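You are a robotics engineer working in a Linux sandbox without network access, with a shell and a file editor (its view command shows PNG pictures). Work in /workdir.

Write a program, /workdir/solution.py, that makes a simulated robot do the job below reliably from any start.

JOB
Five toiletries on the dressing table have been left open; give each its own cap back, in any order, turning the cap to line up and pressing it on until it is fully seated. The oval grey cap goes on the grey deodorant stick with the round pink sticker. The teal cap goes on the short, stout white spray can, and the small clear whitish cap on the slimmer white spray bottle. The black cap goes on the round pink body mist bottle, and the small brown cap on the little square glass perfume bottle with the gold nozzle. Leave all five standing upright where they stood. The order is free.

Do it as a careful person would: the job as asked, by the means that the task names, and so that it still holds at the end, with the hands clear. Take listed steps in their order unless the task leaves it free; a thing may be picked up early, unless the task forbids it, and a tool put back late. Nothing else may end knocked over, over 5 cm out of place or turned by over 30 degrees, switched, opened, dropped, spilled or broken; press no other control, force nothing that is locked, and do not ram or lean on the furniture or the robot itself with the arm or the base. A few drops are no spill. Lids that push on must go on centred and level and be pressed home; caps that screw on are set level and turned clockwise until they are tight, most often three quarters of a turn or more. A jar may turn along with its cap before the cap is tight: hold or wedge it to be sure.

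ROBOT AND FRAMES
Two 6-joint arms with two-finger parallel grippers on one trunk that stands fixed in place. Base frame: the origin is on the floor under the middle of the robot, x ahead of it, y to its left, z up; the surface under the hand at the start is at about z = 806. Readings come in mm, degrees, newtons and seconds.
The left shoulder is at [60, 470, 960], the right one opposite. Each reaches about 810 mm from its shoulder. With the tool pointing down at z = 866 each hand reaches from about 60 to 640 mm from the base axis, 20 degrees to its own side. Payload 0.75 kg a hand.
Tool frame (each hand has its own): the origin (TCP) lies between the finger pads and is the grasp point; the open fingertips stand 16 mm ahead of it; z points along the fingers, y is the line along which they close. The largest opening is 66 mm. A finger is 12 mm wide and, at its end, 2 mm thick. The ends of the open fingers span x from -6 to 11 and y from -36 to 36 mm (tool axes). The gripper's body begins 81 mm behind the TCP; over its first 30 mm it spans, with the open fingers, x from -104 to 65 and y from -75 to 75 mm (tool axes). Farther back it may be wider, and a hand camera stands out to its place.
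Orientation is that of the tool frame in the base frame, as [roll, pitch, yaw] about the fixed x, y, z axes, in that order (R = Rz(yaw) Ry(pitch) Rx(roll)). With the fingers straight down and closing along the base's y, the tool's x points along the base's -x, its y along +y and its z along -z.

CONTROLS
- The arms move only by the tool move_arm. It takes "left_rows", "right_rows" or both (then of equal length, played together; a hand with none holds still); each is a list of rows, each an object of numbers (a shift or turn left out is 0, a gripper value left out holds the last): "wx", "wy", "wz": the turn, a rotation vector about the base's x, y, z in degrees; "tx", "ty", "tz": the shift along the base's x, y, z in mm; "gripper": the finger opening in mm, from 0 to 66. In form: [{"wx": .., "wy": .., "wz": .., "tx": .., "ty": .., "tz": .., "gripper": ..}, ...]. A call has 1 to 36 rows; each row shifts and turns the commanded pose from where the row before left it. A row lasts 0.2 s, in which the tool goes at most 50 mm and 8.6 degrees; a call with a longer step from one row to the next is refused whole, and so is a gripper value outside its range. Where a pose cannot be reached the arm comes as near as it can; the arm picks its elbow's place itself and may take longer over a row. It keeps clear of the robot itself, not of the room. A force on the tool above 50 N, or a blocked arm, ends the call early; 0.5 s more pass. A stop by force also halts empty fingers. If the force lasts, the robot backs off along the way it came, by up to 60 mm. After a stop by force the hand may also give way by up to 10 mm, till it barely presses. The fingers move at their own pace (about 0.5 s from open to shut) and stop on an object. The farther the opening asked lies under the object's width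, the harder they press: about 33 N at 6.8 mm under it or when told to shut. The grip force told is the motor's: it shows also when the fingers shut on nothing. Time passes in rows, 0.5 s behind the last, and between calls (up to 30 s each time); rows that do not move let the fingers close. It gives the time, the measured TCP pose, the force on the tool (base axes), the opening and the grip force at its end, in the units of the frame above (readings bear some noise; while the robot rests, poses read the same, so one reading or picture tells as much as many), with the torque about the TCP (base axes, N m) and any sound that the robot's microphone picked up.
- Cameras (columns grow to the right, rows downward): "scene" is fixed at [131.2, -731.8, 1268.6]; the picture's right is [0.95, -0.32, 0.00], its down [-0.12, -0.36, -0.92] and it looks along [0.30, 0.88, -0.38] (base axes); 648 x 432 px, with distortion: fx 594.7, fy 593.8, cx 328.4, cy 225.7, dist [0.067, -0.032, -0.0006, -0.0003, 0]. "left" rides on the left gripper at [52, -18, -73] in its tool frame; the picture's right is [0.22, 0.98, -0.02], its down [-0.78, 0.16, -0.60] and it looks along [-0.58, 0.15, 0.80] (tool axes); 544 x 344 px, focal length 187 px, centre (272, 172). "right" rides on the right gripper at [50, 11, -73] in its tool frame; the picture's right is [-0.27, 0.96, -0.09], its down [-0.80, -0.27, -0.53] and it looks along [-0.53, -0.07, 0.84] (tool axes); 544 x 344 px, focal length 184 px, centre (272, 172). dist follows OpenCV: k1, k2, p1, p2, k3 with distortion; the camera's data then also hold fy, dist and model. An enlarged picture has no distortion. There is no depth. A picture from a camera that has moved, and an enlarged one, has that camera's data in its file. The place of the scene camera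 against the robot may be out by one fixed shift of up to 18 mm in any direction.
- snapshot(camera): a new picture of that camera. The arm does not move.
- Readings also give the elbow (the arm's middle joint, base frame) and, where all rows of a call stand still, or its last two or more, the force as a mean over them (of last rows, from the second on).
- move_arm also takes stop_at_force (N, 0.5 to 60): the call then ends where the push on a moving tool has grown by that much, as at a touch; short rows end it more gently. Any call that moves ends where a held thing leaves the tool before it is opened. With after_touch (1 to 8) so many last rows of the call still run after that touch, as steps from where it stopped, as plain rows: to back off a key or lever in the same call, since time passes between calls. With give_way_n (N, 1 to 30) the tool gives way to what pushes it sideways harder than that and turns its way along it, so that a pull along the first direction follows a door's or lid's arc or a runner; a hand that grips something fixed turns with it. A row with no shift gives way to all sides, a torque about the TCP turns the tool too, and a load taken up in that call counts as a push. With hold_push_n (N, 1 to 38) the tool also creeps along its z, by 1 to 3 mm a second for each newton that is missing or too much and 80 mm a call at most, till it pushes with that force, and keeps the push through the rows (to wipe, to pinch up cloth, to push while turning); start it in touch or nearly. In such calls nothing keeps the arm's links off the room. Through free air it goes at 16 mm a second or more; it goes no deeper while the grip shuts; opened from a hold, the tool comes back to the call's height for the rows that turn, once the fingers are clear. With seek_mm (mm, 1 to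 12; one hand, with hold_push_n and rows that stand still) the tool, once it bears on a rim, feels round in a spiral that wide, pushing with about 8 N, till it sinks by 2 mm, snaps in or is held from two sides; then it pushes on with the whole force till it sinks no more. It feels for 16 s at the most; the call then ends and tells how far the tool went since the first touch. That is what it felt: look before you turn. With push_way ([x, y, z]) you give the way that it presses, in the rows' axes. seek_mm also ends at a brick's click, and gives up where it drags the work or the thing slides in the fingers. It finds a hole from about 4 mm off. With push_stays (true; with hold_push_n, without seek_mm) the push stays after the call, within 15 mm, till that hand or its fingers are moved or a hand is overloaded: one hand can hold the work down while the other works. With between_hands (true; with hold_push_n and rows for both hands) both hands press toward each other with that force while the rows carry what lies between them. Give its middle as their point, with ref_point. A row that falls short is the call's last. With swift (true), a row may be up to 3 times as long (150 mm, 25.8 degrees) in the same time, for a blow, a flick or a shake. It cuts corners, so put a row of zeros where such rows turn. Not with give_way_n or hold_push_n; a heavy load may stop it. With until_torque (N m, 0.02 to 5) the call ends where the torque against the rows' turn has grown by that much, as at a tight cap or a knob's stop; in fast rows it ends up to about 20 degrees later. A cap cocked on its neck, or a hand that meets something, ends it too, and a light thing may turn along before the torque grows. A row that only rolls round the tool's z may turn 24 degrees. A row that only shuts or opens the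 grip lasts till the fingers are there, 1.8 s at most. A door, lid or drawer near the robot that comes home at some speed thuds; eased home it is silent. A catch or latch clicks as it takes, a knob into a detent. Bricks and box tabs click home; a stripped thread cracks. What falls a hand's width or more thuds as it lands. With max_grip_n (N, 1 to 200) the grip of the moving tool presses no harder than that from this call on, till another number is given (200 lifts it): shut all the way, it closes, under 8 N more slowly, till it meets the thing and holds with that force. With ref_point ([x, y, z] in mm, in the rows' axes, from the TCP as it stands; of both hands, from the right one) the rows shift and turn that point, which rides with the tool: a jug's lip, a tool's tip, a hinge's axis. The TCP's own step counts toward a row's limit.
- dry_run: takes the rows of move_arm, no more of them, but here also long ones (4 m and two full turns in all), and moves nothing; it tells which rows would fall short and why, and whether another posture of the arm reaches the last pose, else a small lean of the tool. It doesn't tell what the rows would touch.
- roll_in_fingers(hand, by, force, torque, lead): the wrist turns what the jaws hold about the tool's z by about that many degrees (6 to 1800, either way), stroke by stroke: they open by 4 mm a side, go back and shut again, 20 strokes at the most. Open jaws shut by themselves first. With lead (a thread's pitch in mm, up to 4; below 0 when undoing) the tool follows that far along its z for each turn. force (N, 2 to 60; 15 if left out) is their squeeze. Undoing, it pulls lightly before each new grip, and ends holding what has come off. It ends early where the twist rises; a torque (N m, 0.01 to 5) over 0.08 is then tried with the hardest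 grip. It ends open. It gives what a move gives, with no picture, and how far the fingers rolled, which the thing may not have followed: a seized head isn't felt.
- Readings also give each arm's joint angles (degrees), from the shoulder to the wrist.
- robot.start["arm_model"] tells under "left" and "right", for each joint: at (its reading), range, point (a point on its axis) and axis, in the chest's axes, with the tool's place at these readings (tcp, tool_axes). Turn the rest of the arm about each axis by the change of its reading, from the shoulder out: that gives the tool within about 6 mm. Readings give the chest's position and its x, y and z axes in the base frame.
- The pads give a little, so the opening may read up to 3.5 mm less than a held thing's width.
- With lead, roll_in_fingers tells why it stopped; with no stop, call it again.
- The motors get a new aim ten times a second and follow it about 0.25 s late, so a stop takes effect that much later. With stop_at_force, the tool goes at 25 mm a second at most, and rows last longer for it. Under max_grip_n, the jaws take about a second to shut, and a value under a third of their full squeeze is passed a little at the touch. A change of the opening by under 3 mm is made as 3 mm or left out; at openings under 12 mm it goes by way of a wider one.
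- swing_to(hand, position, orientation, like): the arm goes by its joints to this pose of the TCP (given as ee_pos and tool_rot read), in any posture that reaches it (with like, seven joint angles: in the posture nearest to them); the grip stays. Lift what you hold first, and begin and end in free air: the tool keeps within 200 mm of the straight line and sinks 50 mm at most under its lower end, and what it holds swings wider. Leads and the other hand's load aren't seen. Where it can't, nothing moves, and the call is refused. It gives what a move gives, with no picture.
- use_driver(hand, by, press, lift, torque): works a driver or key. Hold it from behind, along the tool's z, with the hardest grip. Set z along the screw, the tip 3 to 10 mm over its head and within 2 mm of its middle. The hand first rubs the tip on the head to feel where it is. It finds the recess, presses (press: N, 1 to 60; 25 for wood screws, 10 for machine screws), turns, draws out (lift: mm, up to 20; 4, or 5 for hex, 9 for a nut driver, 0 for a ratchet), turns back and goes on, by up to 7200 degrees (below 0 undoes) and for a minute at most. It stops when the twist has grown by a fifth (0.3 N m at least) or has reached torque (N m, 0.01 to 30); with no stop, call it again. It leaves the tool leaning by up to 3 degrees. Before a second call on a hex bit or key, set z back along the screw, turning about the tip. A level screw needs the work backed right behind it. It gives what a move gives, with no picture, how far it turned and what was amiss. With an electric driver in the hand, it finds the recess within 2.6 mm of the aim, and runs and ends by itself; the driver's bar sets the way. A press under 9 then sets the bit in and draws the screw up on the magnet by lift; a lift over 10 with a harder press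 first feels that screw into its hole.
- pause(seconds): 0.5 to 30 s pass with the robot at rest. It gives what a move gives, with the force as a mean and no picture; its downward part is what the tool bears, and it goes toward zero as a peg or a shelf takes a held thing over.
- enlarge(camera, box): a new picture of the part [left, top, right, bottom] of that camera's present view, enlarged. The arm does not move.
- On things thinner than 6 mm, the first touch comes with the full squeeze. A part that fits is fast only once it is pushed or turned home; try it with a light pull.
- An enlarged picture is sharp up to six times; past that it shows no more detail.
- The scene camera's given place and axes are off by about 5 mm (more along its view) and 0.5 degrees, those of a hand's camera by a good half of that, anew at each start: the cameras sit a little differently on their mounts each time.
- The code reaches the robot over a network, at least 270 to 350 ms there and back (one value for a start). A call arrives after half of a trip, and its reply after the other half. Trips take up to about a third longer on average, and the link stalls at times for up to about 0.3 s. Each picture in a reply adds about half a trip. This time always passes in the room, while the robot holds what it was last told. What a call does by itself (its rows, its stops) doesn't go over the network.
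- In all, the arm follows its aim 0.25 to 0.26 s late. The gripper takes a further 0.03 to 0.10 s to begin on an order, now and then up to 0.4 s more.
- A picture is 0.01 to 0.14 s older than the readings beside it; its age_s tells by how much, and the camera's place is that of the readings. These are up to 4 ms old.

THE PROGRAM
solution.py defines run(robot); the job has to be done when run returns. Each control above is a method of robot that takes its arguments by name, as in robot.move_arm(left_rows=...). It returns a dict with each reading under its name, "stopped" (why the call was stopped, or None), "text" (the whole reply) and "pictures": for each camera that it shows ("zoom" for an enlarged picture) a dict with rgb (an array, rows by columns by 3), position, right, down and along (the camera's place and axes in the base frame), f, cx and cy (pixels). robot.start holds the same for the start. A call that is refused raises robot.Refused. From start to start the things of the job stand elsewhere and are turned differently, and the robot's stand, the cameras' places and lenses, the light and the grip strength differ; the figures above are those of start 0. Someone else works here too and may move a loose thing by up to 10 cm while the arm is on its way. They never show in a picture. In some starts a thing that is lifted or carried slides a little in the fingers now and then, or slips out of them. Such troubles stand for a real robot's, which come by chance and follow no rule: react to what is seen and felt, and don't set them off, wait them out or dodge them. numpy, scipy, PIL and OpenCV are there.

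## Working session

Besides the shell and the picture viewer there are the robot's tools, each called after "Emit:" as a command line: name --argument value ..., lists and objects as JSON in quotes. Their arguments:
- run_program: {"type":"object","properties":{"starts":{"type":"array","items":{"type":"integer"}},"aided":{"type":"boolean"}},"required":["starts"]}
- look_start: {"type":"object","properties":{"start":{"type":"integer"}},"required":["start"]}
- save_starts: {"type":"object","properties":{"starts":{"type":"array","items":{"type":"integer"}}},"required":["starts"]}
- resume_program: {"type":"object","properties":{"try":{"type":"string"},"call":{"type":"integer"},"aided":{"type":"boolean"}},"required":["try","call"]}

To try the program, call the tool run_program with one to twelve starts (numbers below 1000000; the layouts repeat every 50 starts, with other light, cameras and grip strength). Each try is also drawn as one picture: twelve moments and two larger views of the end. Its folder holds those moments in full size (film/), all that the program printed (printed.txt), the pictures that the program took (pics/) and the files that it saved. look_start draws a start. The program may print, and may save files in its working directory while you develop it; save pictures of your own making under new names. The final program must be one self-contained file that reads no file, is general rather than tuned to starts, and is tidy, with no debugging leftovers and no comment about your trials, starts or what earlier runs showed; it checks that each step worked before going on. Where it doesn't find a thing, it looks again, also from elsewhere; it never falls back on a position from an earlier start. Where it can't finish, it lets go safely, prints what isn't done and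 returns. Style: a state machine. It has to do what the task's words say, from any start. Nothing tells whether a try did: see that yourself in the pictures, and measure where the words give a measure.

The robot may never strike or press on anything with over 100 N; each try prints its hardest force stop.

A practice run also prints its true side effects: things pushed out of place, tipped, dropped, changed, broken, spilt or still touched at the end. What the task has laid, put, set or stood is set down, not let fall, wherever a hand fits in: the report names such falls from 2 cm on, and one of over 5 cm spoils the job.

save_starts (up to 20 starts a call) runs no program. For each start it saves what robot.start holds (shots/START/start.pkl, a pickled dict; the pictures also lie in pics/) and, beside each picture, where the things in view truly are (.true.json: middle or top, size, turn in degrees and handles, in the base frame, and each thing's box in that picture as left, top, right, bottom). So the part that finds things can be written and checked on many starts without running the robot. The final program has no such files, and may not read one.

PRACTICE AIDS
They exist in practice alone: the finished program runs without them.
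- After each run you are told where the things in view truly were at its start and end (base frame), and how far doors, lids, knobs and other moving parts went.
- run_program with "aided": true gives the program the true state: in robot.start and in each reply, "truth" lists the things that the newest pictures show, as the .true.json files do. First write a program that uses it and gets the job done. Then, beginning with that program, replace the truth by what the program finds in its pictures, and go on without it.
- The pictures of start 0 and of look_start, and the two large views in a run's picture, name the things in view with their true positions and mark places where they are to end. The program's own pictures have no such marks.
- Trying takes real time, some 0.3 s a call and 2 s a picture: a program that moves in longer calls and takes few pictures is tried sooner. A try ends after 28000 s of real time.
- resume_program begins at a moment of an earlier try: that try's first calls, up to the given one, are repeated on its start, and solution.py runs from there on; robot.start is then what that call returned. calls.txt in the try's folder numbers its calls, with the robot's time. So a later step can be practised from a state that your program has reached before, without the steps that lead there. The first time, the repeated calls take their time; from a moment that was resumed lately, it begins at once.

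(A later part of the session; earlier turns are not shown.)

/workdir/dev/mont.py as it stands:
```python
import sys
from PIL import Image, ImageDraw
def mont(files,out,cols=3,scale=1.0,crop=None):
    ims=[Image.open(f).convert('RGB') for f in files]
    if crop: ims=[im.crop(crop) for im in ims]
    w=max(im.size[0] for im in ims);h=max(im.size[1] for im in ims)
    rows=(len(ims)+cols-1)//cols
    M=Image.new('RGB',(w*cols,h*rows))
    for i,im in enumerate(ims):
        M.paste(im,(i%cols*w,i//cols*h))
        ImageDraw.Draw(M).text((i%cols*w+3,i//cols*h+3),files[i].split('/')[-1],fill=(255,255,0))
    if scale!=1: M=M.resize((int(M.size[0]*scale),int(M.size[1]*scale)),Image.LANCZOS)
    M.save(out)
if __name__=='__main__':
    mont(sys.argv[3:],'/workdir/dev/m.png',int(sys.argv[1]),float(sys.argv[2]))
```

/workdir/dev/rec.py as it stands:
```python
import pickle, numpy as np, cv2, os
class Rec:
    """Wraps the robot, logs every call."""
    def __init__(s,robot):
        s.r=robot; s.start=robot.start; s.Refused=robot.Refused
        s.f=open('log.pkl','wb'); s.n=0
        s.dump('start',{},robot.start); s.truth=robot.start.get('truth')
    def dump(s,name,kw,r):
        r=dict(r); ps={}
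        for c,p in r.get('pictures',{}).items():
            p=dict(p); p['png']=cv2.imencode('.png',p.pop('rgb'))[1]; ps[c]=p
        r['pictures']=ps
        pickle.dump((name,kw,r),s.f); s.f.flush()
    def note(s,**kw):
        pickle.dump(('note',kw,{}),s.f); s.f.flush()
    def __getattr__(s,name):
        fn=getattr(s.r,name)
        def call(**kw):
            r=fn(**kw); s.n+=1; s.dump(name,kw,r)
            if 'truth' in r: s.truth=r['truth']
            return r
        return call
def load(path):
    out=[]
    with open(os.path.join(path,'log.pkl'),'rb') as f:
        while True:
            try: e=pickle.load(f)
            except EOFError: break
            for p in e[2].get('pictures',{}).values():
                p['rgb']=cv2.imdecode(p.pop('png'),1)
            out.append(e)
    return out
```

```bash
cd /workdir; head -100 runs/005_start5/printed.txt | sed 's/ None//; s/, /,/g; s/  */ /g'
```

```text
4 [ 80 0 -40] [ 411.1 -113.7 988.4] err [-4.6 -0.6 3.5] [-179.8,-0.5,180.0] [-16.4,-17.2,-6.7] [45.3,30.1,0.0,60.2,0.2,90.2,45.3]
1 [0 0 0] [ 411.6 -113.3 987.9] err [-4.1 -0.2 3. ] [-179.8,-0.5,-179.9] [-18.7,-16.6,-7.1] [45.3,30.3,0.0,60.0,0.2,90.2,45.2]
5 [0 0 0] [ 411.6 -113.3 987.9] err [-4.1 -0.2 3. ] [-179.8,-0.5,-179.9] [-18.0,-16.5,-6.9] [45.3,30.3,0.0,60.0,0.2,90.2,45.2]
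1 [2 0 0] [ 414.3 -113.3 988.4] err [-3.4 -0.2 3.5] [-179.9,-0.4,-179.9] [-17.9,-16.3,-7.0] [45.1,30.6,0.0,59.3,0.2,90.4,45.0]
1 [2 0 0] [ 416.4 -113.6 987.8] err [-3.3 -0.5 2.9] [-179.9,-0.4,-179.9] [-18.9,-16.6,-7.3] [44.9,31.0,0.0,58.8,0.3,90.6,44.7]
1 [2 0 0] [ 417.9 -113.2 987.7] err [-3.8 -0.1 2.8] [-179.8,-0.5,-179.9] [-19.0,-17.8,-7.2] [44.8,31.4,0.0,58.2,0.3,90.9,44.7]
1 [2 0 0] [ 420.7 -113.1 987.2] err [-3. 0. 2.3] [-179.9,-0.5,-179.9] [-18.8,-16.2,-8.6] [44.6,31.9,0.0,57.4,0.3,91.2,44.5]
1 [2 0 0] [ 423.3 -113.2 987.5] err [-2.4 -0.1 2.6] [-179.9,-0.4,-179.9] [-18.7,-17.4,-7.4] [44.4,32.3,0.0,56.6,0.3,91.5,44.3]
1 [2 0 0] [ 424.8 -112.7 988.1] err [-2.9 0.4 3.2] [-179.9,-0.4,180.0] [-19.2,-17.6,-7.9] [44.3,32.6,0.0,56.0,0.3,91.8,44.2]
1 [-2 0 0] [ 425.6 -113.5 987.4] err [-0.1 -0.4 2.5] [-179.9,-0.5,180.0] [3.4,2.4,3.5] [44.2,32.7,0.0,56.0,0.3,91.8,44.1]
1 [-2 0 0] [ 424.5 -114.1 984.3] err [ 0.8 -1. -0.6] [-179.6,-0.7,-180.0] [6.8,6.5,5.4] [44.2,32.7,0.0,56.5,0.3,91.5,44.2]
1 [-2 0 0] [ 422.8 -113.2 983.3] err [ 1.1 -0.1 -1.6] [-179.5,-0.9,-180.0] [11.1,9.5,6.5] [44.4,32.7,0.0,56.7,0.3,91.5,44.3]
1 [-2 0 0] [ 420.6 -113.2 979.2] err [ 0.9 -0.1 -5.7] [-179.2,-1.2,-180.0] [13.9,12.9,5.2] [44.6,32.7,0.0,57.5,0.3,91.2,44.5]
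1 [-2 0 0] [ 418.3 -113.8 974.4] err [ 0.6 -0.7 -10.5] [-178.7,-1.6,180.0] [18.3,16.6,4.7] [44.7,32.7,0.0,58.4,0.3,90.9,44.6]
1 [-2 0 0] [ 416.3 -113.3 972.1] err [ 0.6 -0.2 -12.8] [-178.5,-1.8,180.0] [19.4,18.2,4.9] [44.9,32.7,0.0,58.9,0.3,90.7,44.8]
1 [-2 0 0] [ 414.8 -113.1 970.6] err [ 1.1 0. -14.3] [-178.4,-1.9,180.0] [20.7,20.2,4.4] [45.1,32.6,0.0,59.3,0.3,90.5,45.0]
1 [-2 0 0] [ 412.3 -113.9 969.5] err [ 0.6 -0.8 -15.4] [-178.4,-1.9,180.0] [20.1,19.4,4.0] [45.2,32.1,0.0,60.4,0.3,89.9,45.1]
1 [-2 0 0] [ 411. -113.3 970.1] err [ 1.3 -0.2 -14.8] [-178.4,-1.9,180.0] [20.3,20.1,2.7] [45.4,31.9,0.0,60.6,0.3,89.9,45.3]
1 [-2 0 0] [ 408.7 -114. 971. ] err [ 1. -0.9 -13.9] [-178.4,-1.9,180.0] [20.7,19.2,3.8] [45.5,31.4,0.0,61.3,0.3,89.7,45.4]
1 [2 0 0] [ 408.7 -114. 971. ] err [ -1. -0.9 -13.9] [-178.4,-1.9,180.0] [7.0,7.6,-1.6] [45.5,31.4,0.0,61.3,0.3,89.7,45.4]
1 [2 0 0] [ 408.8 -113.9 971.2] err [ -2.9 -0.8 -13.7] [-178.4,-1.8,180.0] [-5.1,-3.9,-7.2] [45.5,31.4,0.0,61.3,0.3,89.7,45.4]
1 [2 0 0] [ 410.5 -113.5 974.8] err [ -3.2 -0.4 -10.1] [-178.7,-1.6,180.0] [-7.0,-6.7,-7.9] [45.4,31.4,0.0,60.6,0.3,90.0,45.3]
1 [2 0 0] [ 412.5 -112.8 978.9] err [-3.2 0.3 -6. ] [-179.1,-1.2,-179.9] [-12.0,-10.8,-7.8] [45.3,31.4,0.0,59.8,0.3,90.2,45.2]
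1 [0 2 0] [ 414. -112.2 982.3] err [-1.7 -1.1 -2.6] [-179.4,-0.9,-179.9] [-13.0,-13.3,-7.5] [45.2,31.4,0.0,59.2,0.3,90.5,45.1]
1 [0 2 0] [ 414.5 -111.8 984.5] err [-1.2 -2.7 -0.4] [-179.5,-0.8,-179.9] [-15.7,-15.4,-7.0] [45.2,31.4,0.0,58.8,0.3,90.8,45.1]
1 [0 2 0] [ 414.8 -110.1 987.7] err [-0.9 -3. 2.8] [-179.8,-0.5,-180.0] [-17.6,-17.6,-7.3] [45.3,31.5,0.0,58.0,0.3,91.1,45.3]
1 [0 2 0] [ 415.2 -108.1 987.7] err [-0.5 -3. 2.8] [-179.8,-0.5,-180.0] [-18.1,-18.7,-7.1] [45.4,31.9,0.0,57.3,0.3,91.3,45.4]
1 [0 2 0] [ 415.3 -106. 987. ] err [-0.4 -2.9 2.1] [-179.8,-0.5,-180.0] [-18.1,-19.5,-7.9] [45.6,32.3,0.0,56.8,0.3,91.5,45.6]
1 [0 2 0] [ 415. -103.7 987.6] err [-0.7 -2.6 2.7] [-179.8,-0.5,-180.0] [-18.6,-19.0,-7.1] [45.8,32.6,0.0,56.1,0.3,91.8,45.8]
1 [ 0 -2 0] [ 415.6 -103.3 988. ] err [-0.1 -0.2 3.1] [-179.9,-0.4,-180.0] [4.6,4.4,5.7] [45.8,32.7,0.0,55.8,0.3,91.9,45.8]
1 [ 0 -2 0] [ 415.1 -103.7 986.2] err [-0.6 1.4 1.3] [-179.7,-0.6,-180.0] [8.2,8.4,6.4] [45.8,32.7,0.0,56.1,0.3,91.7,45.8]
1 [ 0 -2 0] [ 413.7 -105.4 980.6] err [-2. 1.7 -4.3] [-179.3,-1.0,-180.0] [11.6,13.5,5.2] [45.8,32.8,0.0,57.2,0.3,91.3,45.7]
1 [ 0 -2 0] [ 414.6 -107.1 978.8] err [-1.1 2. -6.1] [-179.1,-1.1,-180.0] [12.5,14.0,5.2] [45.6,32.8,0.0,57.6,0.3,91.1,45.5]
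1 [ 0 -2 0] [ 414.7 -108.4 977.2] err [-1. 2.7 -7.7] [-179.0,-1.3,-180.0] [14.0,14.9,6.0] [45.5,32.8,0.0,57.9,0.3,91.0,45.4]
1 [ 0 -2 0] [ 414.7 -111.2 971.9] err [ -1. 1.9 -13. ] [-178.6,-1.7,180.0] [18.9,19.5,4.8] [45.3,32.8,0.0,58.8,0.3,90.6,45.2]
1 [ 0 -2 0] [ 414.9 -112.3 970.3] err [ -0.8 2.8 -14.6] [-178.5,-1.8,-179.9] [19.0,20.3,3.9] [45.1,32.8,0.0,59.2,0.3,90.5,45.0]
1 [ 0 -2 0] [ 414.5 -114.9 969.5] err [ -1.2 2.2 -15.4] [-178.4,-1.9,-179.9] [19.4,20.4,4.0] [45.0,32.3,0.0,60.1,0.3,90.1,44.8]
1 [ 0 -2 0] [ 415.4 -117.2 969.8] err [ -0.3 1.9 -15.1] [-178.5,-1.9,-179.9] [19.9,20.8,4.0] [44.7,32.0,0.0,60.5,0.3,89.9,44.6]
1 [ 0 -2 0] [ 414.7 -118.7 970.3] err [ -1. 2.4 -14.6] [-178.5,-1.9,-179.9] [19.7,21.1,4.1] [44.6,31.6,0.0,61.1,0.3,89.7,44.5]
1 [0 2 0] [ 414.7 -118.7 970.2] err [ -1. 0.4 -14.7] [-178.5,-1.9,-179.9] [13.0,12.8,-0.4] [44.6,31.6,0.0,61.1,0.3,89.7,44.5]
1 [0 2 0] [ 415. -118.5 972. ] err [ -0.7 -1.4 -12.9] [-178.6,-1.8,-179.9] [-5.0,-5.0,-8.8] [44.6,31.6,0.0,60.8,0.3,89.9,44.5]
1 [0 2 0] [ 414.9 -117.4 973.2] err [ -0.8 -2.3 -11.7] [-178.7,-1.6,-180.0] [-5.7,-6.6,-8.5] [44.7,31.6,0.0,60.6,0.3,89.9,44.6]
1 [0 2 0] [ 414.4 -115.5 975.9] err [-1.3 -2.4 -9. ] [-178.9,-1.4,-180.0] [-7.9,-9.3,-7.5] [44.9,31.6,0.0,60.0,0.3,90.2,44.8]
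1 [0 0 2] [ 414.4 -115.6 977.2] err [-1.3 -2.5 -9.7] [-178.8,-1.5,-180.0] [-7.1,-8.4,-8.5] [44.9,31.6,0.0,59.8,0.3,90.5,44.8]
1 [0 0 2] [ 414.9 -115. 981.7] err [-0.8 -1.9 -7.2] [-179.0,-1.3,-179.9] [-8.9,-9.8,-8.6] [44.9,31.6,0.0,59.0,0.3,91.1,44.8]
1 [0 0 2] [ 415.3 -114.6 984.5] err [-0.4 -1.5 -6.4] [-179.1,-1.2,-179.9] [-10.9,-11.3,-7.8] [44.9,31.6,0.0,58.5,0.3,91.5,44.8]
1 [0 0 2] [ 415.2 -114.7 986.6] err [-0.5 -1.6 -6.3] [-179.1,-1.2,-179.9] [-9.8,-11.5,-7.4] [44.9,31.6,0.0,58.0,0.3,91.9,44.8]
1 [0 0 2] [ 415.3 -114.6 988. ] err [-0.4 -1.5 -6.9] [-179.1,-1.2,-179.9] [-9.9,-12.1,-8.7] [44.9,31.6,0.0,57.8,0.3,92.2,44.8]
1 [0 0 2] [ 415.3 -114.5 990.9] err [-0.4 -1.4 -6. ] [-179.1,-1.2,-179.9] [-11.3,-12.4,-8.1] [44.9,31.6,0.0,57.2,0.3,92.7,44.8]
1 [ 0 0 -2] [ 415.3 -114.5 990.9] err [-0.4 -1.4 -4. ] [-179.1,-1.2,-179.9] [-2.6,-3.0,-1.6] [44.9,31.6,0.0,57.2,0.3,92.7,44.8]
1 [ 0 0 -2] [ 415.8 -114. 990.9] err [ 0.1 -0.9 -2. ] [-179.3,-1.1,-179.9] [3.2,0.4,2.1] [44.9,31.6,0.0,57.2,0.3,92.5,44.8]
1 [ 0 0 -2] [ 416.3 -112.9 989.6] err [ 0.6 0.2 -1.3] [-179.5,-0.8,-179.9] [11.1,9.3,6.3] [45.0,31.6,0.0,57.4,0.3,92.0,44.9]
1 [ 0 0 -2] [ 416.2 -112.8 987.6] err [ 0.5 0.3 -1.3] [-179.5,-0.8,-179.9] [10.2,9.4,5.8] [45.0,31.6,0.0,57.8,0.3,91.5,44.9]
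1 [ 0 0 -2] [ 416.3 -112.9 985.9] err [ 0.6 0.2 -1. ] [-179.5,-0.9,-179.9] [10.7,9.2,7.2] [45.0,31.6,0.0,58.2,0.3,91.2,44.9]
1 [ 0 0 -2] [ 416. -113.2 981.8] err [ 0.3 -0.1 -3.1] [-179.4,-0.9,-179.9] [8.6,8.2,4.7] [45.0,31.6,0.0,58.9,0.3,90.6,44.9]
1 [ 0 0 -2] [ 416.2 -112.9 981.1] err [ 0.5 0.2 -1.8] [-179.5,-0.8,-179.9] [11.0,9.7,6.6] [45.0,31.6,0.0,59.1,0.3,90.3,44.9]
1 [ 0 0 -2] [ 415.6 -113.5 977.1] err [-0.1 -0.4 -3.8] [-179.3,-1.0,180.0] [11.2,12.1,5.9] [45.0,31.6,0.0,59.9,0.3,89.8,44.9]
1 [ 0 0 -2] [ 416.1 -113.3 975.4] err [ 0.4 -0.2 -3.5] [-179.3,-1.0,180.0] [11.4,10.2,5.3] [45.0,31.6,0.0,60.1,0.3,89.5,44.9]
1 [ 0 0 -2] [ 415.5 -113.7 973.8] err [-0.2 -0.6 -3.1] [-179.3,-1.0,180.0] [12.0,11.1,6.1] [45.0,31.6,0.0,60.4,0.3,89.2,44.9]
1 [0 0 2] [ 415.4 -113.7 973.8] err [-0.3 -0.6 -5.1] [-179.3,-1.0,180.0] [4.6,3.6,-0.2] [45.0,31.6,0.0,60.4,0.3,89.2,44.9]
1 [0 0 2] [ 415. -114.3 974.4] err [-0.7 -1.2 -6.5] [-179.1,-1.2,180.0] [-8.9,-9.5,-7.2] [45.0,31.6,0.0,60.4,0.3,89.6,44.9]
1 [0 0 2] [ 414.7 -114.6 974.5] err [-1. -1.5 -8.4] [-179.0,-1.3,-180.0] [-6.5,-6.7,-6.1] [45.0,31.6,0.0,60.4,0.3,89.7,44.9]
1 [0 0 2] [ 414.4 -114.5 976.3] err [-1.3 -1.4 -8.6] [-179.0,-1.3,-180.0] [-9.5,-9.2,-8.3] [45.0,31.6,0.0,60.0,0.3,90.1,44.9]
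dither
1 [10 0 0] [ 422.2 -113.7 986.5] err [-3.5 -0.6 1.6] [-179.8,-0.5,-179.9] [-19.1,-17.3,-7.1] [44.4,32.1,0.0,57.2,0.3,91.2,44.3]
11 [0. 0. 0.] [ 426.2 -113.1 975.3] err [ 0.5 0. -9.6] [-178.9,-1.4,-180.0] [8.5,7.1,0.8] [44.2,34.0,0.0,56.0,0.3,91.7,44.1]
1 [10 0 0] [ 432.2 -113.5 986.7] err [-3.5 -0.4 1.8] [-179.8,-0.5,180.0] [-19.5,-18.8,-8.3] [43.7,34.1,0.0,53.7,0.3,92.7,43.6]
11 [0. 0. 0.] [ 434. -112.5 974.3] err [ -1.7 0.6 -10.6] [-178.8,-1.5,-180.0] [4.6,5.2,-0.4] [43.6,35.9,0.0,52.9,0.3,93.1,43.6]
1 [10 0 0] [ 442.9 -113.4 987.5] err [-2.8 -0.3 2.6] [-179.8,-0.5,-179.9] [-21.1,-19.0,-7.6] [42.9,36.3,0.0,49.6,0.3,94.6,42.8]
11 [0. 0. 0.] [ 445.2 -113.4 977.8] err [-0.5 -0.3 -7.1] [-179.1,-1.3,-179.9] [-7.3,-6.7,-5.5] [42.7,37.8,0.0,49.0,0.3,94.8,42.6]
1 [0 0 0] [ 445.4 -111.8 976.7] err [-0.3 1.3 -8.2] [-179.5,-1.3,-179.9] [15.2,14.3,4.7] [42.7,37.8,0.0,49.2,0.6,94.3,42.6]
1 [0 0 0] [ 445.7 -110.4 973.8] err [ 0. 2.7 -11.1] [179.6,-1.6,-179.9] [19.3,18.6,5.6] [42.5,37.8,0.0,49.8,1.5,93.4,42.4]
1 [0 0 0] [ 445.7 -110.6 968.4] err [ 0. 2.5 -16.5] [178.9,-1.8,-179.9] [22.9,21.8,5.5] [42.2,37.4,0.0,51.5,2.1,91.8,42.1]
1 [0 0 0] [ 445.9 -110.9 968. ] err [ 0.2 2.2 -16.9] [177.7,-2.1,-179.9] [22.9,21.5,4.6] [41.8,36.8,0.0,52.6,3.1,90.7,41.7]
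1 [0 0 0] [ 446.2 -113.2 967.8] err [ 0.5 -0.1 -17.1] [178.4,-2.0,-179.9] [8.1,6.7,-2.6] [41.7,36.8,0.0,52.7,2.6,91.0,41.6]
1 [0 0 0] [ 445.9 -114.4 973.6] err [ 0.2 -1.3 -11.3] [179.1,-1.7,180.0] [-8.7,-8.4,-8.0] [42.0,36.8,0.0,51.6,1.8,92.4,41.9]
1 [0 0 0] [ 445.7 -114.6 979.3] err [ 0. -1.5 -5.6] [179.8,-1.1,-180.0] [-13.6,-14.0,-8.3] [42.3,36.8,0.0,50.5,1.0,93.4,42.3]
1 [0 0 0] [ 445.6 -114.5 984.1] err [-0.1 -1.4 -0.8] [-179.8,-0.7,-180.0] [-17.7,-17.5,-9.0] [42.5,36.8,0.0,49.6,0.4,94.3,42.5]
1 [0 0 0] [ 445.7 -114.2 987.2] err [ 0. -1.1 2.3] [-179.0,-0.3,180.0] [-21.2,-19.9,-9.0] [42.9,37.1,0.0,48.3,-0.5,95.5,42.8]
1 [0 0 0] [ 445.3 -114. 987.5] err [-0.4 -0.9 2.6] [-177.8,-0.6,-179.9] [-20.2,-20.2,-8.5] [43.2,38.2,0.0,46.4,-1.2,97.3,42.9]
1 [0 0 0] [ 445. -115.2 987.3] err [-0.7 -2.1 2.4] [-176.9,-0.3,-179.9] [-20.9,-21.5,-8.6] [43.4,38.5,0.0,46.0,-2.0,97.9,43.0]
1 [0 0 0] [ 445.6 -115.9 987.4] err [-0.1 -2.8 2.5] [-176.0,-0.4,-179.9] [-21.0,-21.2,-9.8] [43.6,39.2,0.0,44.7,-2.6,99.2,43.0]
1 [0 0 0] [ 446.1 -113.9 987.3] err [ 0.4 -0.8 2.4] [-176.5,-0.3,-179.8] [7.8,7.0,7.7] [43.6,39.3,0.0,44.6,-2.3,98.8,43.0]
1 [0 0 0] [ 444.5 -112. 980.5] err [-1.2 1.1 -4.4] [-177.0,-0.9,-179.7] [14.2,14.4,7.0] [43.5,39.3,0.0,45.9,-1.5,97.5,43.0]
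1 [0 0 0] [ 445.4 -111.9 974.8] err [ -0.3 1.2 -10.1] [-177.7,-1.5,-179.7] [18.7,18.6,6.1] [43.2,39.3,0.0,47.0,-0.6,96.5,42.7]
1 [0 0 0] [ 445.3 -111.5 968.3] err [ -0.4 1.6 -16.6] [-178.2,-1.8,-179.8] [23.5,23.5,6.0] [43.0,39.1,0.0,48.6,-0.1,94.9,42.7]
1 [0 0 0] [ 444.4 -113.1 971.6] err [ -1.3 0. -13.3] [-178.6,-2.7,-179.9] [-9.4,-7.1,-9.7] [42.6,38.9,0.0,48.2,0.8,95.8,42.4]
1 [0 0 0] [ 444.1 -112.8 978.5] err [-1.6 0.3 -6.4] [-179.1,-2.9,-179.9] [-15.3,-12.5,-9.3] [42.4,38.9,0.0,46.9,1.4,97.0,42.3]
1 [0 0 0] [ 443.1 -113.1 986.2] err [-2.6 0. 1.3] [-179.5,-3.3,-179.9] [-21.7,-19.3,-7.6] [42.3,38.9,0.0,45.5,1.9,98.5,42.3]
1 [0 0 0] [ 442.8 -113. 987.6] err [-2.9 0.1 2.7] [-179.7,-4.3,-179.9] [-23.3,-19.6,-8.7] [42.0,39.6,0.0,44.0,2.7,99.8,42.2]
1 [0 0 0] [ 445. -111.9 985.7] err [-0.7 1.2 0.8] [-179.9,-3.9,-179.9] [9.4,9.2,6.8] [42.0,39.8,0.0,43.9,2.5,99.2,42.2]
1 [0 0 0] [ 446.7 -113.7 978.5] err [ 1. -0.6 -6.4] [-179.1,-3.4,179.9] [16.2,14.6,7.2] [42.0,39.8,0.0,45.3,1.7,98.1,42.2]
1 [0 0 0] [ 446.9 -113.9 967.7] err [ 1.2 -0.8 -17.2] [-178.4,-3.0,179.9] [26.0,22.8,5.5] [42.3,39.8,0.0,47.4,0.9,96.1,42.4]
1 [0 0 0] [ 446.9 -113.6 968.1] err [ 1.2 -0.5 -16.8] [-178.4,-2.1,179.9] [24.7,21.8,5.5] [42.6,39.2,0.0,48.4,0.2,95.1,42.6]
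1 [0 0 0] [ 446.9 -114. 967.5] err [ 1.2 -0.9 -17.4] [-178.3,-1.1,180.0] [24.8,21.8,4.5] [42.8,38.4,0.0,49.9,-0.4,93.7,42.8]
1 [0 0 0] [ 446.5 -113.9 968.1] err [ 0.8 -0.8 -16.8] [-178.4,-0.1,180.0] [23.0,21.8,5.0] [43.1,37.6,0.0,51.3,-1.1,92.4,43.0]
1 [0 0 0] [ 446.7 -113.1 968.9] err [ 1. 0. -16.] [-178.3,0.8,-180.0] [23.8,21.2,5.5] [43.4,37.1,0.0,52.0,-1.8,91.6,43.3]
1 [0 0 0] [ 446.7 -113.3 968.2] err [ 1. -0.2 -16.7] [-178.3,1.9,-180.0] [22.5,21.1,4.7] [43.6,36.2,0.0,53.7,-2.5,90.0,43.6]
1 [0 0 0] [ 445.4 -113.2 968. ] err [ -0.3 -0.1 -16.9] [-178.4,1.6,180.0] [7.2,6.6,-3.3] [43.6,36.2,0.0,53.7,-2.3,90.1,43.6]
1 [0 0 0] [ 442.7 -112.9 975. ] err [-3. 0.2 -9.9] [-178.6,0.8,-180.0] [-10.8,-9.2,-8.3] [43.6,36.1,0.0,52.4,-1.5,91.9,43.5]
```

```bash
cd /workdir; cat > dev/simple.py <<'E'
import numpy as np
from scipy.spatial.transform import Rotation as Ro
DOWN=np.diag([-1.,1,-1])
def Rz(a): return Ro.from_euler('z',a,degrees=True).as_matrix()
def Ry(a): return Ro.from_euler('y',a,degrees=True).as_matrix()
def Rx(a): return Ro.from_euler('x',a,degrees=True).as_matrix()
class A:
    def __init__(s,robot,h):
        s.r=robot;s.h=h;s.rd=robot.start
        s.p=np.array(s.rd[h+'_ee_pos']);s.R=Ro.from_euler('xyz',s.rd[h+'_tool_rot'],degrees=True).as_matrix()
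    def go(s,p,R=DOWN,step=30,grip=None,**kw):
        p=np.array(p,float);d=p-s.p;w=Ro.from_matrix(R@s.R.T).as_rotvec(degrees=True)
        n=int(max(1,np.ceil(np.linalg.norm(d)/step),np.ceil(np.linalg.norm(w)/7)))
        row=dict(zip(('tx','ty','tz','wx','wy','wz'),map(float,np.r_[d,w]/n)))
        if grip is not None: row['gripper']=grip
        s.rd=s.r.move_arm(**{s.h+'_rows':[row]*n},**kw); s.p=p;s.R=R
        if s.rd['stopped']: print('STOP',s.rd['stopped'])
        return s.rd
def T(robot,name):
    for t in robot.truth:
        if t['name']==name: return t
E
cat > solution.py <<'E'
import numpy as np, sys
sys.path.insert(0,'/workdir/dev')
from rec import Rec
from simple import *
np.set_printoptions(precision=1,suppress=True,linewidth=200)
def run(robot):
    robot=Rec(robot)
    z0=T(robot,'pink body mist')['foot_top_z'][0]
    L,R=A(robot,'left'),A(robot,'right')
    p=robot.start['pictures']['scene']
    for a in (L,R):
        d=a.p+[0,0,70]-p['position']
        z=d@p['along']; u=p['cx']+p['f']*(d@p['right'])/z; v=p['cy']+p['f']*(d@p['down'])/z
        h=p['f']*130/z
        try: robot.enlarge(camera='scene',box=[float(x) for x in np.clip([u-h,v-h,u+h,v+h],0,[648,432,648,432])])
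        except robot.Refused as e: print(e)
    zp=max(z0+260,1040)
    for a,b,sg in ((R,L,-1),(L,R,1)):
        b.go([b.p[0],b.p[1],zp]); b.go([330,-sg*520,zp])
        for (x,y,z,yaw,pit) in [(330,250,260,0,0),(330,120,260,0,0),(330,0,260,0,0),(330,-110,260,0,0),(410,-90,250,0,0),(420,30,250,0,0),(420,150,250,0,0),(420,270,250,0,0),
              (400,270,180,0,0),(400,150,180,0,0),(400,30,180,0,0),(400,-70,180,0,0),(320,-70,180,0,0),(320,30,180,0,0),(320,150,180,0,0),(320,270,180,0,0),
              (360,150,200,0,0),(360,150,200,30,0),(360,150,200,60,0),(360,150,200,90,0),(360,150,200,45,0),(360,150,200,0,0),(360,150,200,-30,0),(360,150,200,-60,0),(360,150,200,-90,0),(360,150,200,-45,0),(360,150,200,0,0),(360,150,220,0,15),(360,150,220,0,0),(360,150,220,0,-15),(360,150,220,0,0)]:
            a.go([x,sg*y,z0+z],Rz(yaw)@Ry(pit)@DOWN)
            robot.snapshot(camera=a.h)
E
```

```text
(no output)
```

Emit:
run_program --starts '[5,1,7]' --aided true

```text
start 5: the program ran to its end; ended at 142 s after 130 calls; force stops 1, the hardest at 51 N; side effects: none; picture: runs/006_start5/film.png
truly, at the start (base frame, mm): deodorant stick middle [555.0, 173.0, 835.0], turned -86.0 degrees; dry shampoo can middle [434.0, 196.0, 831.0], turned 124.0 degrees; small face mist middle [453.0, 66.0, 834.0], turned 58.0 degrees; pink body mist middle [453.0, -131.0, 836.0], turned -74.0 degrees; square perfume bottle middle [343.0, -257.0, 823.0], turned -165.0 degrees; dry shampoo can spray button middle [434.0, 196.0, 884.0], slid to -0.0 (shut 0.0, open 4.0); pink body mist spray button middle [453.0, -131.0, 893.0], slid to -0.0 (shut 0.0, open 4.0); square perfume bottle spray button middle [343.0, -257.0, 868.0], slid to -0.0 (shut 0.0, open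 4.0); deodorant stick cap middle [352.0, 284.0, 804.0], turned -45.0 degrees; square perfume bottle cap middle [383.0, -148.0, 802.0], turned -86.0 degrees; round perfume bottle cap middle [646.0, 312.0, 1003.0], turned -82.0 degrees; pink body mist cap middle [390.0, -46.0, 804.0], turned -70.0 degrees; dry shampoo can cap middle [381.0, 170.0, 806.0], turned -62.0 degrees; lilac liner brush middle [607.0, 330.0, 894.0], turned -171.0 degrees; small face mist spray button middle [453.0, 66.0, 890.0], slid to -0.0 (shut 0.0, open 4.0); round perfume bottle middle [646.0, 312.0, 942.0], turned -82.0 degrees
truly, at the end (base frame, mm): deodorant stick middle [555.0, 173.0, 835.0], turned -86.0 degrees; dry shampoo can middle [434.0, 196.0, 831.0], turned 124.0 degrees; small face mist middle [453.0, 66.0, 834.0], turned 58.0 degrees; pink body mist middle [453.0, -131.0, 836.0], turned -74.0 degrees; square perfume bottle middle [343.0, -257.0, 823.0], turned -165.0 degrees; dry shampoo can spray button middle [434.0, 196.0, 884.0], slid to -0.0 (shut 0.0, open 4.0); deodorant stick cap middle [352.0, 284.0, 804.0], turned -45.0 degrees; dry shampoo can cap middle [381.0, 170.0, 806.0], turned -62.0 degrees; small face mist spray button middle [453.0, 66.0, 890.0], slid to -0.0 (shut 0.0, open 4.0); small face mist cap middle [367.0, 63.0, 803.0], turned -83.0 degrees; charging cable plug middle [383.0, -452.0, 792.0], turned 108.0 degrees; charging cable plug middle [447.0, -497.0, 794.0], turned -99.0 degrees; white charging cable middle [428.0, -458.0, 792.0]; lilac liner brush middle [607.0, 330.0, 894.0], turned -171.0 degrees; round perfume bottle cap middle [646.0, 312.0, 1003.0], turned -82.0 degrees; cotton pad jar lid middle [600.0, -511.0, 953.0], turned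 -87.0 degrees
truly, parts that move: dry shampoo can spray button slides from 0 (shut) to 4 (open) mm: -0 at the start, -0 to -0 on the way, -0 at the end; pink body mist spray button slides from 0 (shut) to 4 (open) mm: -0 at the start, -0 to -0 on the way, -0 at the end; square perfume bottle spray button slides from 0 (shut) to 4 (open) mm: -0 at the start, -0 to -0 on the way, -0 at the end; small face mist spray button slides from 0 (shut) to 4 (open) mm: -0 at the start, -0 to -0 on the way, -0 at the end; speaker power button slides from 0 (shut) to 2 (open) mm: -0 at the start, -0 to -0 on the way, -0 at the end; speaker play button slides from 0 (shut) to 2 (open) mm: -0 at the start, -0 to -0 on the way, -0 at the end; drop-shaped perfume bottle spray button slides from 0 (shut) to 4 (open) mm: -0 at the start, -0 to -0 on the way, -0 at the end
STOP stopped in row 13 (right hand): the force on the tool passed its limit at 51 N (the readings are from after the stop); the commanded pose is now the measured one

start 1: the program ran to its end; ended at 151 s after 130 calls; force stops 1, the hardest at 50 N; side effects: none; picture: runs/006_start1/film.png
truly, at the start (base frame, mm): deodorant stick middle [543.0, 176.0, 774.0], turned -144.0 degrees; dry shampoo can middle [513.0, 247.0, 770.0], turned -177.0 degrees; small face mist middle [446.0, 23.0, 774.0], turned 30.0 degrees; pink body mist middle [436.0, -55.0, 776.0], turned -124.0 degrees; square perfume bottle middle [349.0, -191.0, 762.0], turned 43.0 degrees; round perfume bottle cap middle [621.0, 279.0, 927.0], turned -90.0 degrees; dry shampoo can spray button middle [513.0, 247.0, 820.0], slid to -0.0 (shut 0.0, open 4.0); green mousse can cap middle [624.0, 154.0, 930.0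], turned -126.0 degrees; drop-shaped perfume bottle cap middle [638.0, 339.0, 908.0], turned -88.0 degrees; drop-shaped perfume bottle spray button middle [638.0, 339.0, 907.0], slid to -0.0 (shut 0.0, open 4.0); lilac liner brush middle [581.0, 299.0, 826.0], turned -170.0 degrees; round perfume bottle middle [621.0, 279.0, 871.0], turned -90.0 degrees; peach perfume bottle spray button middle [661.0, 288.0, 916.0], slid to -0.0 (shut 0.0, open 4.0); travel atomiser cap middle [624.0, 388.0, 898.0], turned -84.0 degrees; tall perfume bottle cap middle [653.0, 395.0, 951.0], turned -77.0 degrees; square perfume bottle spray button middle [349.0, -191.0, 803.0], slid to -0.0 (shut 0.0, open 4.0)
truly, at the end (base frame, mm): deodorant stick middle [543.0, 176.0, 774.0], turned -144.0 degrees; dry shampoo can middle [513.0, 247.0, 770.0], turned -177.0 degrees; small face mist middle [446.0, 23.0, 774.0], turned 30.0 degrees; pink body mist middle [436.0, -55.0, 776.0], turned -124.0 degrees; square perfume bottle middle [349.0, -191.0, 762.0], turned 43.0 degrees; deodorant stick cap middle [355.0, 262.0, 745.0], turned -113.0 degrees; dry shampoo can cap middle [371.0, 167.0, 746.0], turned -134.0 degrees; dry shampoo can spray button middle [513.0, 247.0, 820.0], slid to -0.0 (shut 0.0, open 4.0); small face mist cap middle [378.0, 62.0, 744.0], turned -140.0 degrees; small face mist spray button middle [446.0, 23.0, 828.0], slid to -0.0 (shut 0.0, open 4.0); lilac liner brush middle [581.0, 299.0, 826.0], turned -170.0 degrees; round perfume bottle cap middle [621.0, 279.0, 927.0], turned -90.0 degrees; green mousse can cap middle [624.0, 154.0, 930.0], turned -126.0 degrees; pink body mist spray button middle [436.0, -55.0, 832.0], slid to -0.0 (shut 0.0, open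 4.0); round perfume bottle middle [621.0, 279.0, 871.0], turned -90.0 degrees; speaker play button middle [486.0, 450.0, 768.0], slid to -0.0 (shut 0.0, open 1.0)
truly, parts that move: dry shampoo can spray button slides from 0 (shut) to 4 (open) mm: -0 at the start, -0 to -0 on the way, -0 at the end; drop-shaped perfume bottle spray button slides from 0 (shut) to 4 (open) mm: -0 at the start, -0 to -0 on the way, -0 at the end; peach perfume bottle spray button slides from 0 (shut) to 4 (open) mm: -0 at the start, -0 to -0 on the way, -0 at the end; square perfume bottle spray button slides from 0 (shut) to 4 (open) mm: -0 at the start, -0 to -0 on the way, -0 at the end; pink body mist spray button slides from 0 (shut) to 4 (open) mm: -0 at the start, -0 to -0 on the way, -0 at the end; small face mist spray button slides from 0 (shut) to 4 (open) mm: -0 at the start, -0 to -0 on the way, -0 at the end; speaker power button slides from 0 (shut) to 1 (open) mm: -0 at the start, -0 to -0 on the way, -0 at the end; speaker play button slides from 0 (shut) to 1 (open) mm: -0 at the start, -0 to -0 on the way, -0 at the end
STOP stopped in row 13 (right hand): the force on the tool passed its limit at 50 N (the readings are from after the stop); the commanded pose is now the measured one

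start 7: the program ran to its end; ended at 144 s after 130 calls; force stops 1, the hardest at 58 N; side effects: none; picture: runs/006_start7/film.png
truly, at the start (base frame, mm): deodorant stick middle [533.0, 310.0, 845.0], turned 25.0 degrees; dry shampoo can middle [532.0, 224.0, 842.0], turned -180.0 degrees; small face mist middle [342.0, 99.0, 846.0], turned -44.0 degrees; pink body mist middle [426.0, -9.0, 848.0], turned 84.0 degrees; square perfume bottle middle [382.0, -141.0, 835.0], turned 94.0 degrees; square perfume bottle spray button middle [382.0, -141.0, 883.0], slid to -0.0 (shut 0.0, open 4.0); pink body mist spray button middle [426.0, -9.0, 909.0], slid to -0.0 (shut 0.0, open 4.0); small face mist spray button middle [342.0, 99.0, 904.0], slid to -0.0 (shut 0.0, open 4.0); pink body mist cap middle [350.0, -55.0, 814.0], turned -128.0 degrees; square perfume bottle cap middle [320.0, -148.0, 812.0], turned -105.0 degrees; small face mist cap middle [349.0, 51.0, 813.0], turned -115.0 degrees; dry shampoo can cap middle [339.0, 158.0, 815.0], turned -45.0 degrees; roll-on cap middle [582.0, -127.0, 882.0], turned -107.0 degrees; roll-on deodorant middle [582.0, -127.0, 844.0], turned -107.0 degrees; setting spray cap middle [606.0, -300.0, 1030.0], turned -136.0 degrees; wide table drawer middle [441.0, -1.0, 704.0], slid to -0.0 (shut 0.0, open 298.0)
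truly, at the end (base frame, mm): deodorant stick middle [533.0, 310.0, 845.0], turned 25.0 degrees; dry shampoo can middle [532.0, 224.0, 842.0], turned -180.0 degrees; small face mist middle [342.0, 99.0, 846.0], turned -44.0 degrees; pink body mist middle [426.0, -9.0, 848.0], turned 84.0 degrees; square perfume bottle middle [382.0, -141.0, 835.0], turned 94.0 degrees; small face mist spray button middle [342.0, 99.0, 904.0], slid to -0.0 (shut 0.0, open 4.0); deodorant stick cap middle [358.0, 271.0, 814.0], turned -56.0 degrees; dry shampoo can cap middle [339.0, 158.0, 815.0], turned -45.0 degrees; cotton pad jar lid middle [499.0, -559.0, 964.0], turned -93.0 degrees; dry shampoo can spray button middle [532.0, 224.0, 898.0], slid to -0.0 (shut 0.0, open 4.0); charging cable plug middle [288.0, -475.0, 801.0], turned 104.0 degrees; white charging cable middle [334.0, -498.0, 801.0]; charging cable plug middle [346.0, -527.0, 803.0], turned -106.0 degrees; cotton pad middle [499.0, -559.0, 914.0]; no smoking sign middle [371.0, -442.0, 797.0], turned -98.0 degrees; no entry sign middle [391.0, -479.0, 799.0], turned -100.0 degrees
truly, parts that move: square perfume bottle spray button slides from 0 (shut) to 4 (open) mm: -0 at the start, -0 to -0 on the way, -0 at the end; pink body mist spray button slides from 0 (shut) to 4 (open) mm: -0 at the start, -0 to -0 on the way, -0 at the end; small face mist spray button slides from 0 (shut) to 4 (open) mm: -0 at the start, -0 to -0 on the way, -0 at the end; wide table drawer slides from 0 (shut) to 298 (open) mm: -0 at the start, -0 to -0 on the way, -0 at the end; speaker power button slides from 0 (shut) to 2 (open) mm: -0 at the start, -0 to -0 on the way, -0 at the end; speaker play button slides from 0 (shut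) to 2 (open) mm: -0 at the start, -0 to -0 on the way, -0 at the end; curler handle turns from 0 (shut) to 15 (open) degrees: -0 at the start, -0 to -0 on the way, -0 at the end; long sectioning clip jaw turns from -24 (shut) to 28 (open) degrees: -12 at the start, -12 to -12 on the way, -12 at the end
STOP stopped in row 12 (right hand): the force on the tool passed its limit at 58 N (the readings are from after the stop); the commanded pose is now the measured one
```

```bash
cd /workdir; ls -la --time-style=full-iso runs/*/log.pkl runs/*/solution.py; python3 dev/mont.py 2 1 runs/006_start5/pics/00[12]_zoom.png runs/008_start7/pics/00[12]_zoom.png
```

```text
-rw-r--r-- 1 agent agent     1716 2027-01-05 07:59:36.952118067 +0000 runs/004_start5/solution.py
-rw-r--r-- 1 agent agent  1218535 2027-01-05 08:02:33.057804210 +0000 runs/005_start5/log.pkl
-rw-r--r-- 1 agent agent     1140 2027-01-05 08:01:00.258754861 +0000 runs/005_start5/solution.py
-rw-r--r-- 1 agent agent 18142960 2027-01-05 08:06:34.750771602 +0000 runs/006_start1/log.pkl
-rw-r--r-- 1 agent agent     1501 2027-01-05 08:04:12.903228289 +0000 runs/006_start1/solution.py
-rw-r--r-- 1 agent agent 19529484 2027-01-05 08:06:31.202771473 +0000 runs/006_start5/log.pkl
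-rw-r--r-- 1 agent agent     1501 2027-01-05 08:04:11.824764243 +0000 runs/006_start5/solution.py
-rw-r--r-- 1 agent agent 19915648 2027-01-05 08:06:34.902771608 +0000 runs/006_start7/log.pkl
-rw-r--r-- 1 agent agent     1501 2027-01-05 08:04:15.731435770 +0000 runs/006_start7/solution.pyTraceback (most recent call last):
  File "/workdir/dev/mont.py", line 15, in <module>
    mont(sys.argv[3:],'/workdir/dev/m.png',int(sys.argv[1]),float(sys.argv[2]))
    ~~~~^^^^^^^^^^^^^^^^^^^^^^^^^^^^^^^^^^^^^^^^^^^^^^^^^^^^^^^^^^^^^^^^^^^^^^^
  File "/workdir/dev/mont.py", line 4, in mont
    ims=[Image.open(f).convert('RGB') for f in files]
         ~~~~~~~~~~^^^
    fp = builtins.open(filename, "rb")
FileNotFoundError: [Errno 2] No such file or directory: 'runs/008_start7/pics/00[12]_zoom.png'
```

View /workdir/dev/m.png

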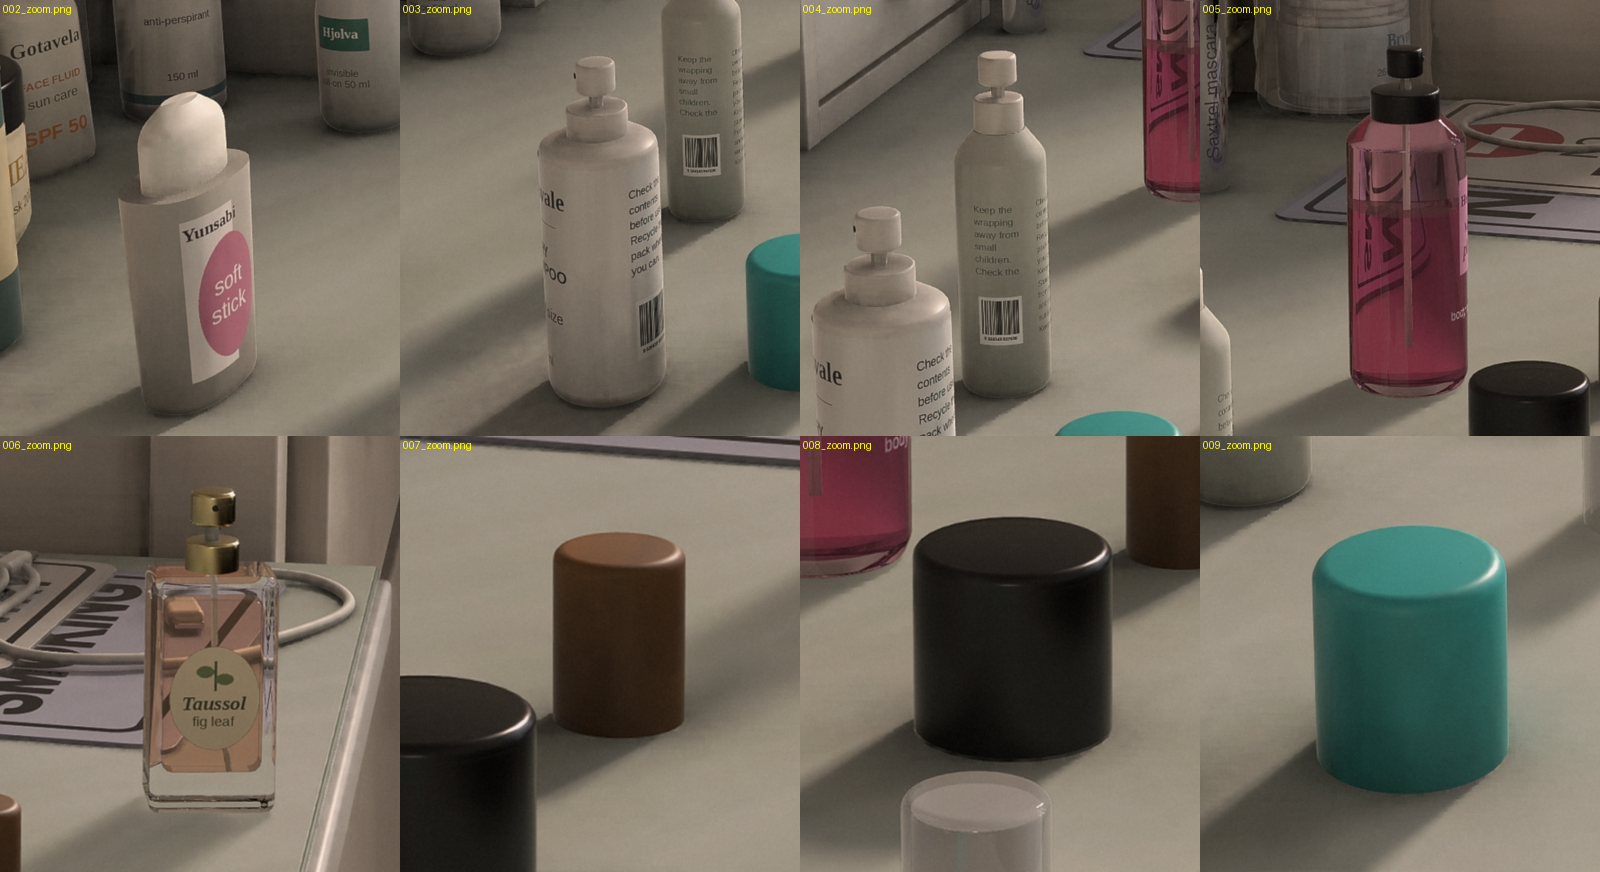

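```bash
cd /workdir; python3 dev/mont.py 2 1 runs/006_start5/pics/00[12]_zoom.png runs/006_start7/pics/00[12]_zoom.png; python3 -c "
import sys; sys.path.insert(0,'dev')
from rec import load
for s in (5,1,7):
    L=load(f'runs/006_start{s}')
    for i,(n,kw,r) in enumerate(L):
        if r.get('stopped'): print(s,i,r['right_ee_pos'],r['right_force'],r['right_joint angles'],len(kw['right_rows']),kw['right_rows'][0])
"
```

```text
5 68 [262.4, -572.9, 1061.5] [6.6, -3.8, 7.0] [-29.2, -23.9, 0.0, 113.5, 2.6, 92.2, -46.6] 13 {'tx': -2.3076923076923075, 'ty': -28.46153846153846, 'tz': 0.0, 'wx': 0.0, 'wy': 0.0, 'wz': 0.0}
1 68 [263.8, -519.0, 1051.0] [5.3, -1.6, 8.3] [-15.8, -27.3, 0.0, 118.0, 2.4, 91.1, -33.3] 13 {'tx': -2.3076923076923075, 'ty': -28.46153846153846, 'tz': 0.0, 'wx': 0.0, 'wy': 0.0, 'wz': 0.0}
7 68 [270.0, -507.2, 1074.2] [3.5, 3.5, 4.9] [-14.5, -27.8, 0.0, 114.0, 4.8, 93.7, -16.8] 13 {'tx': -2.3076923076923075, 'ty': -28.46153846153846, 'tz': 0.0, 'wx': 0.0, 'wy': 0.0, 'wz': 0.0}
```

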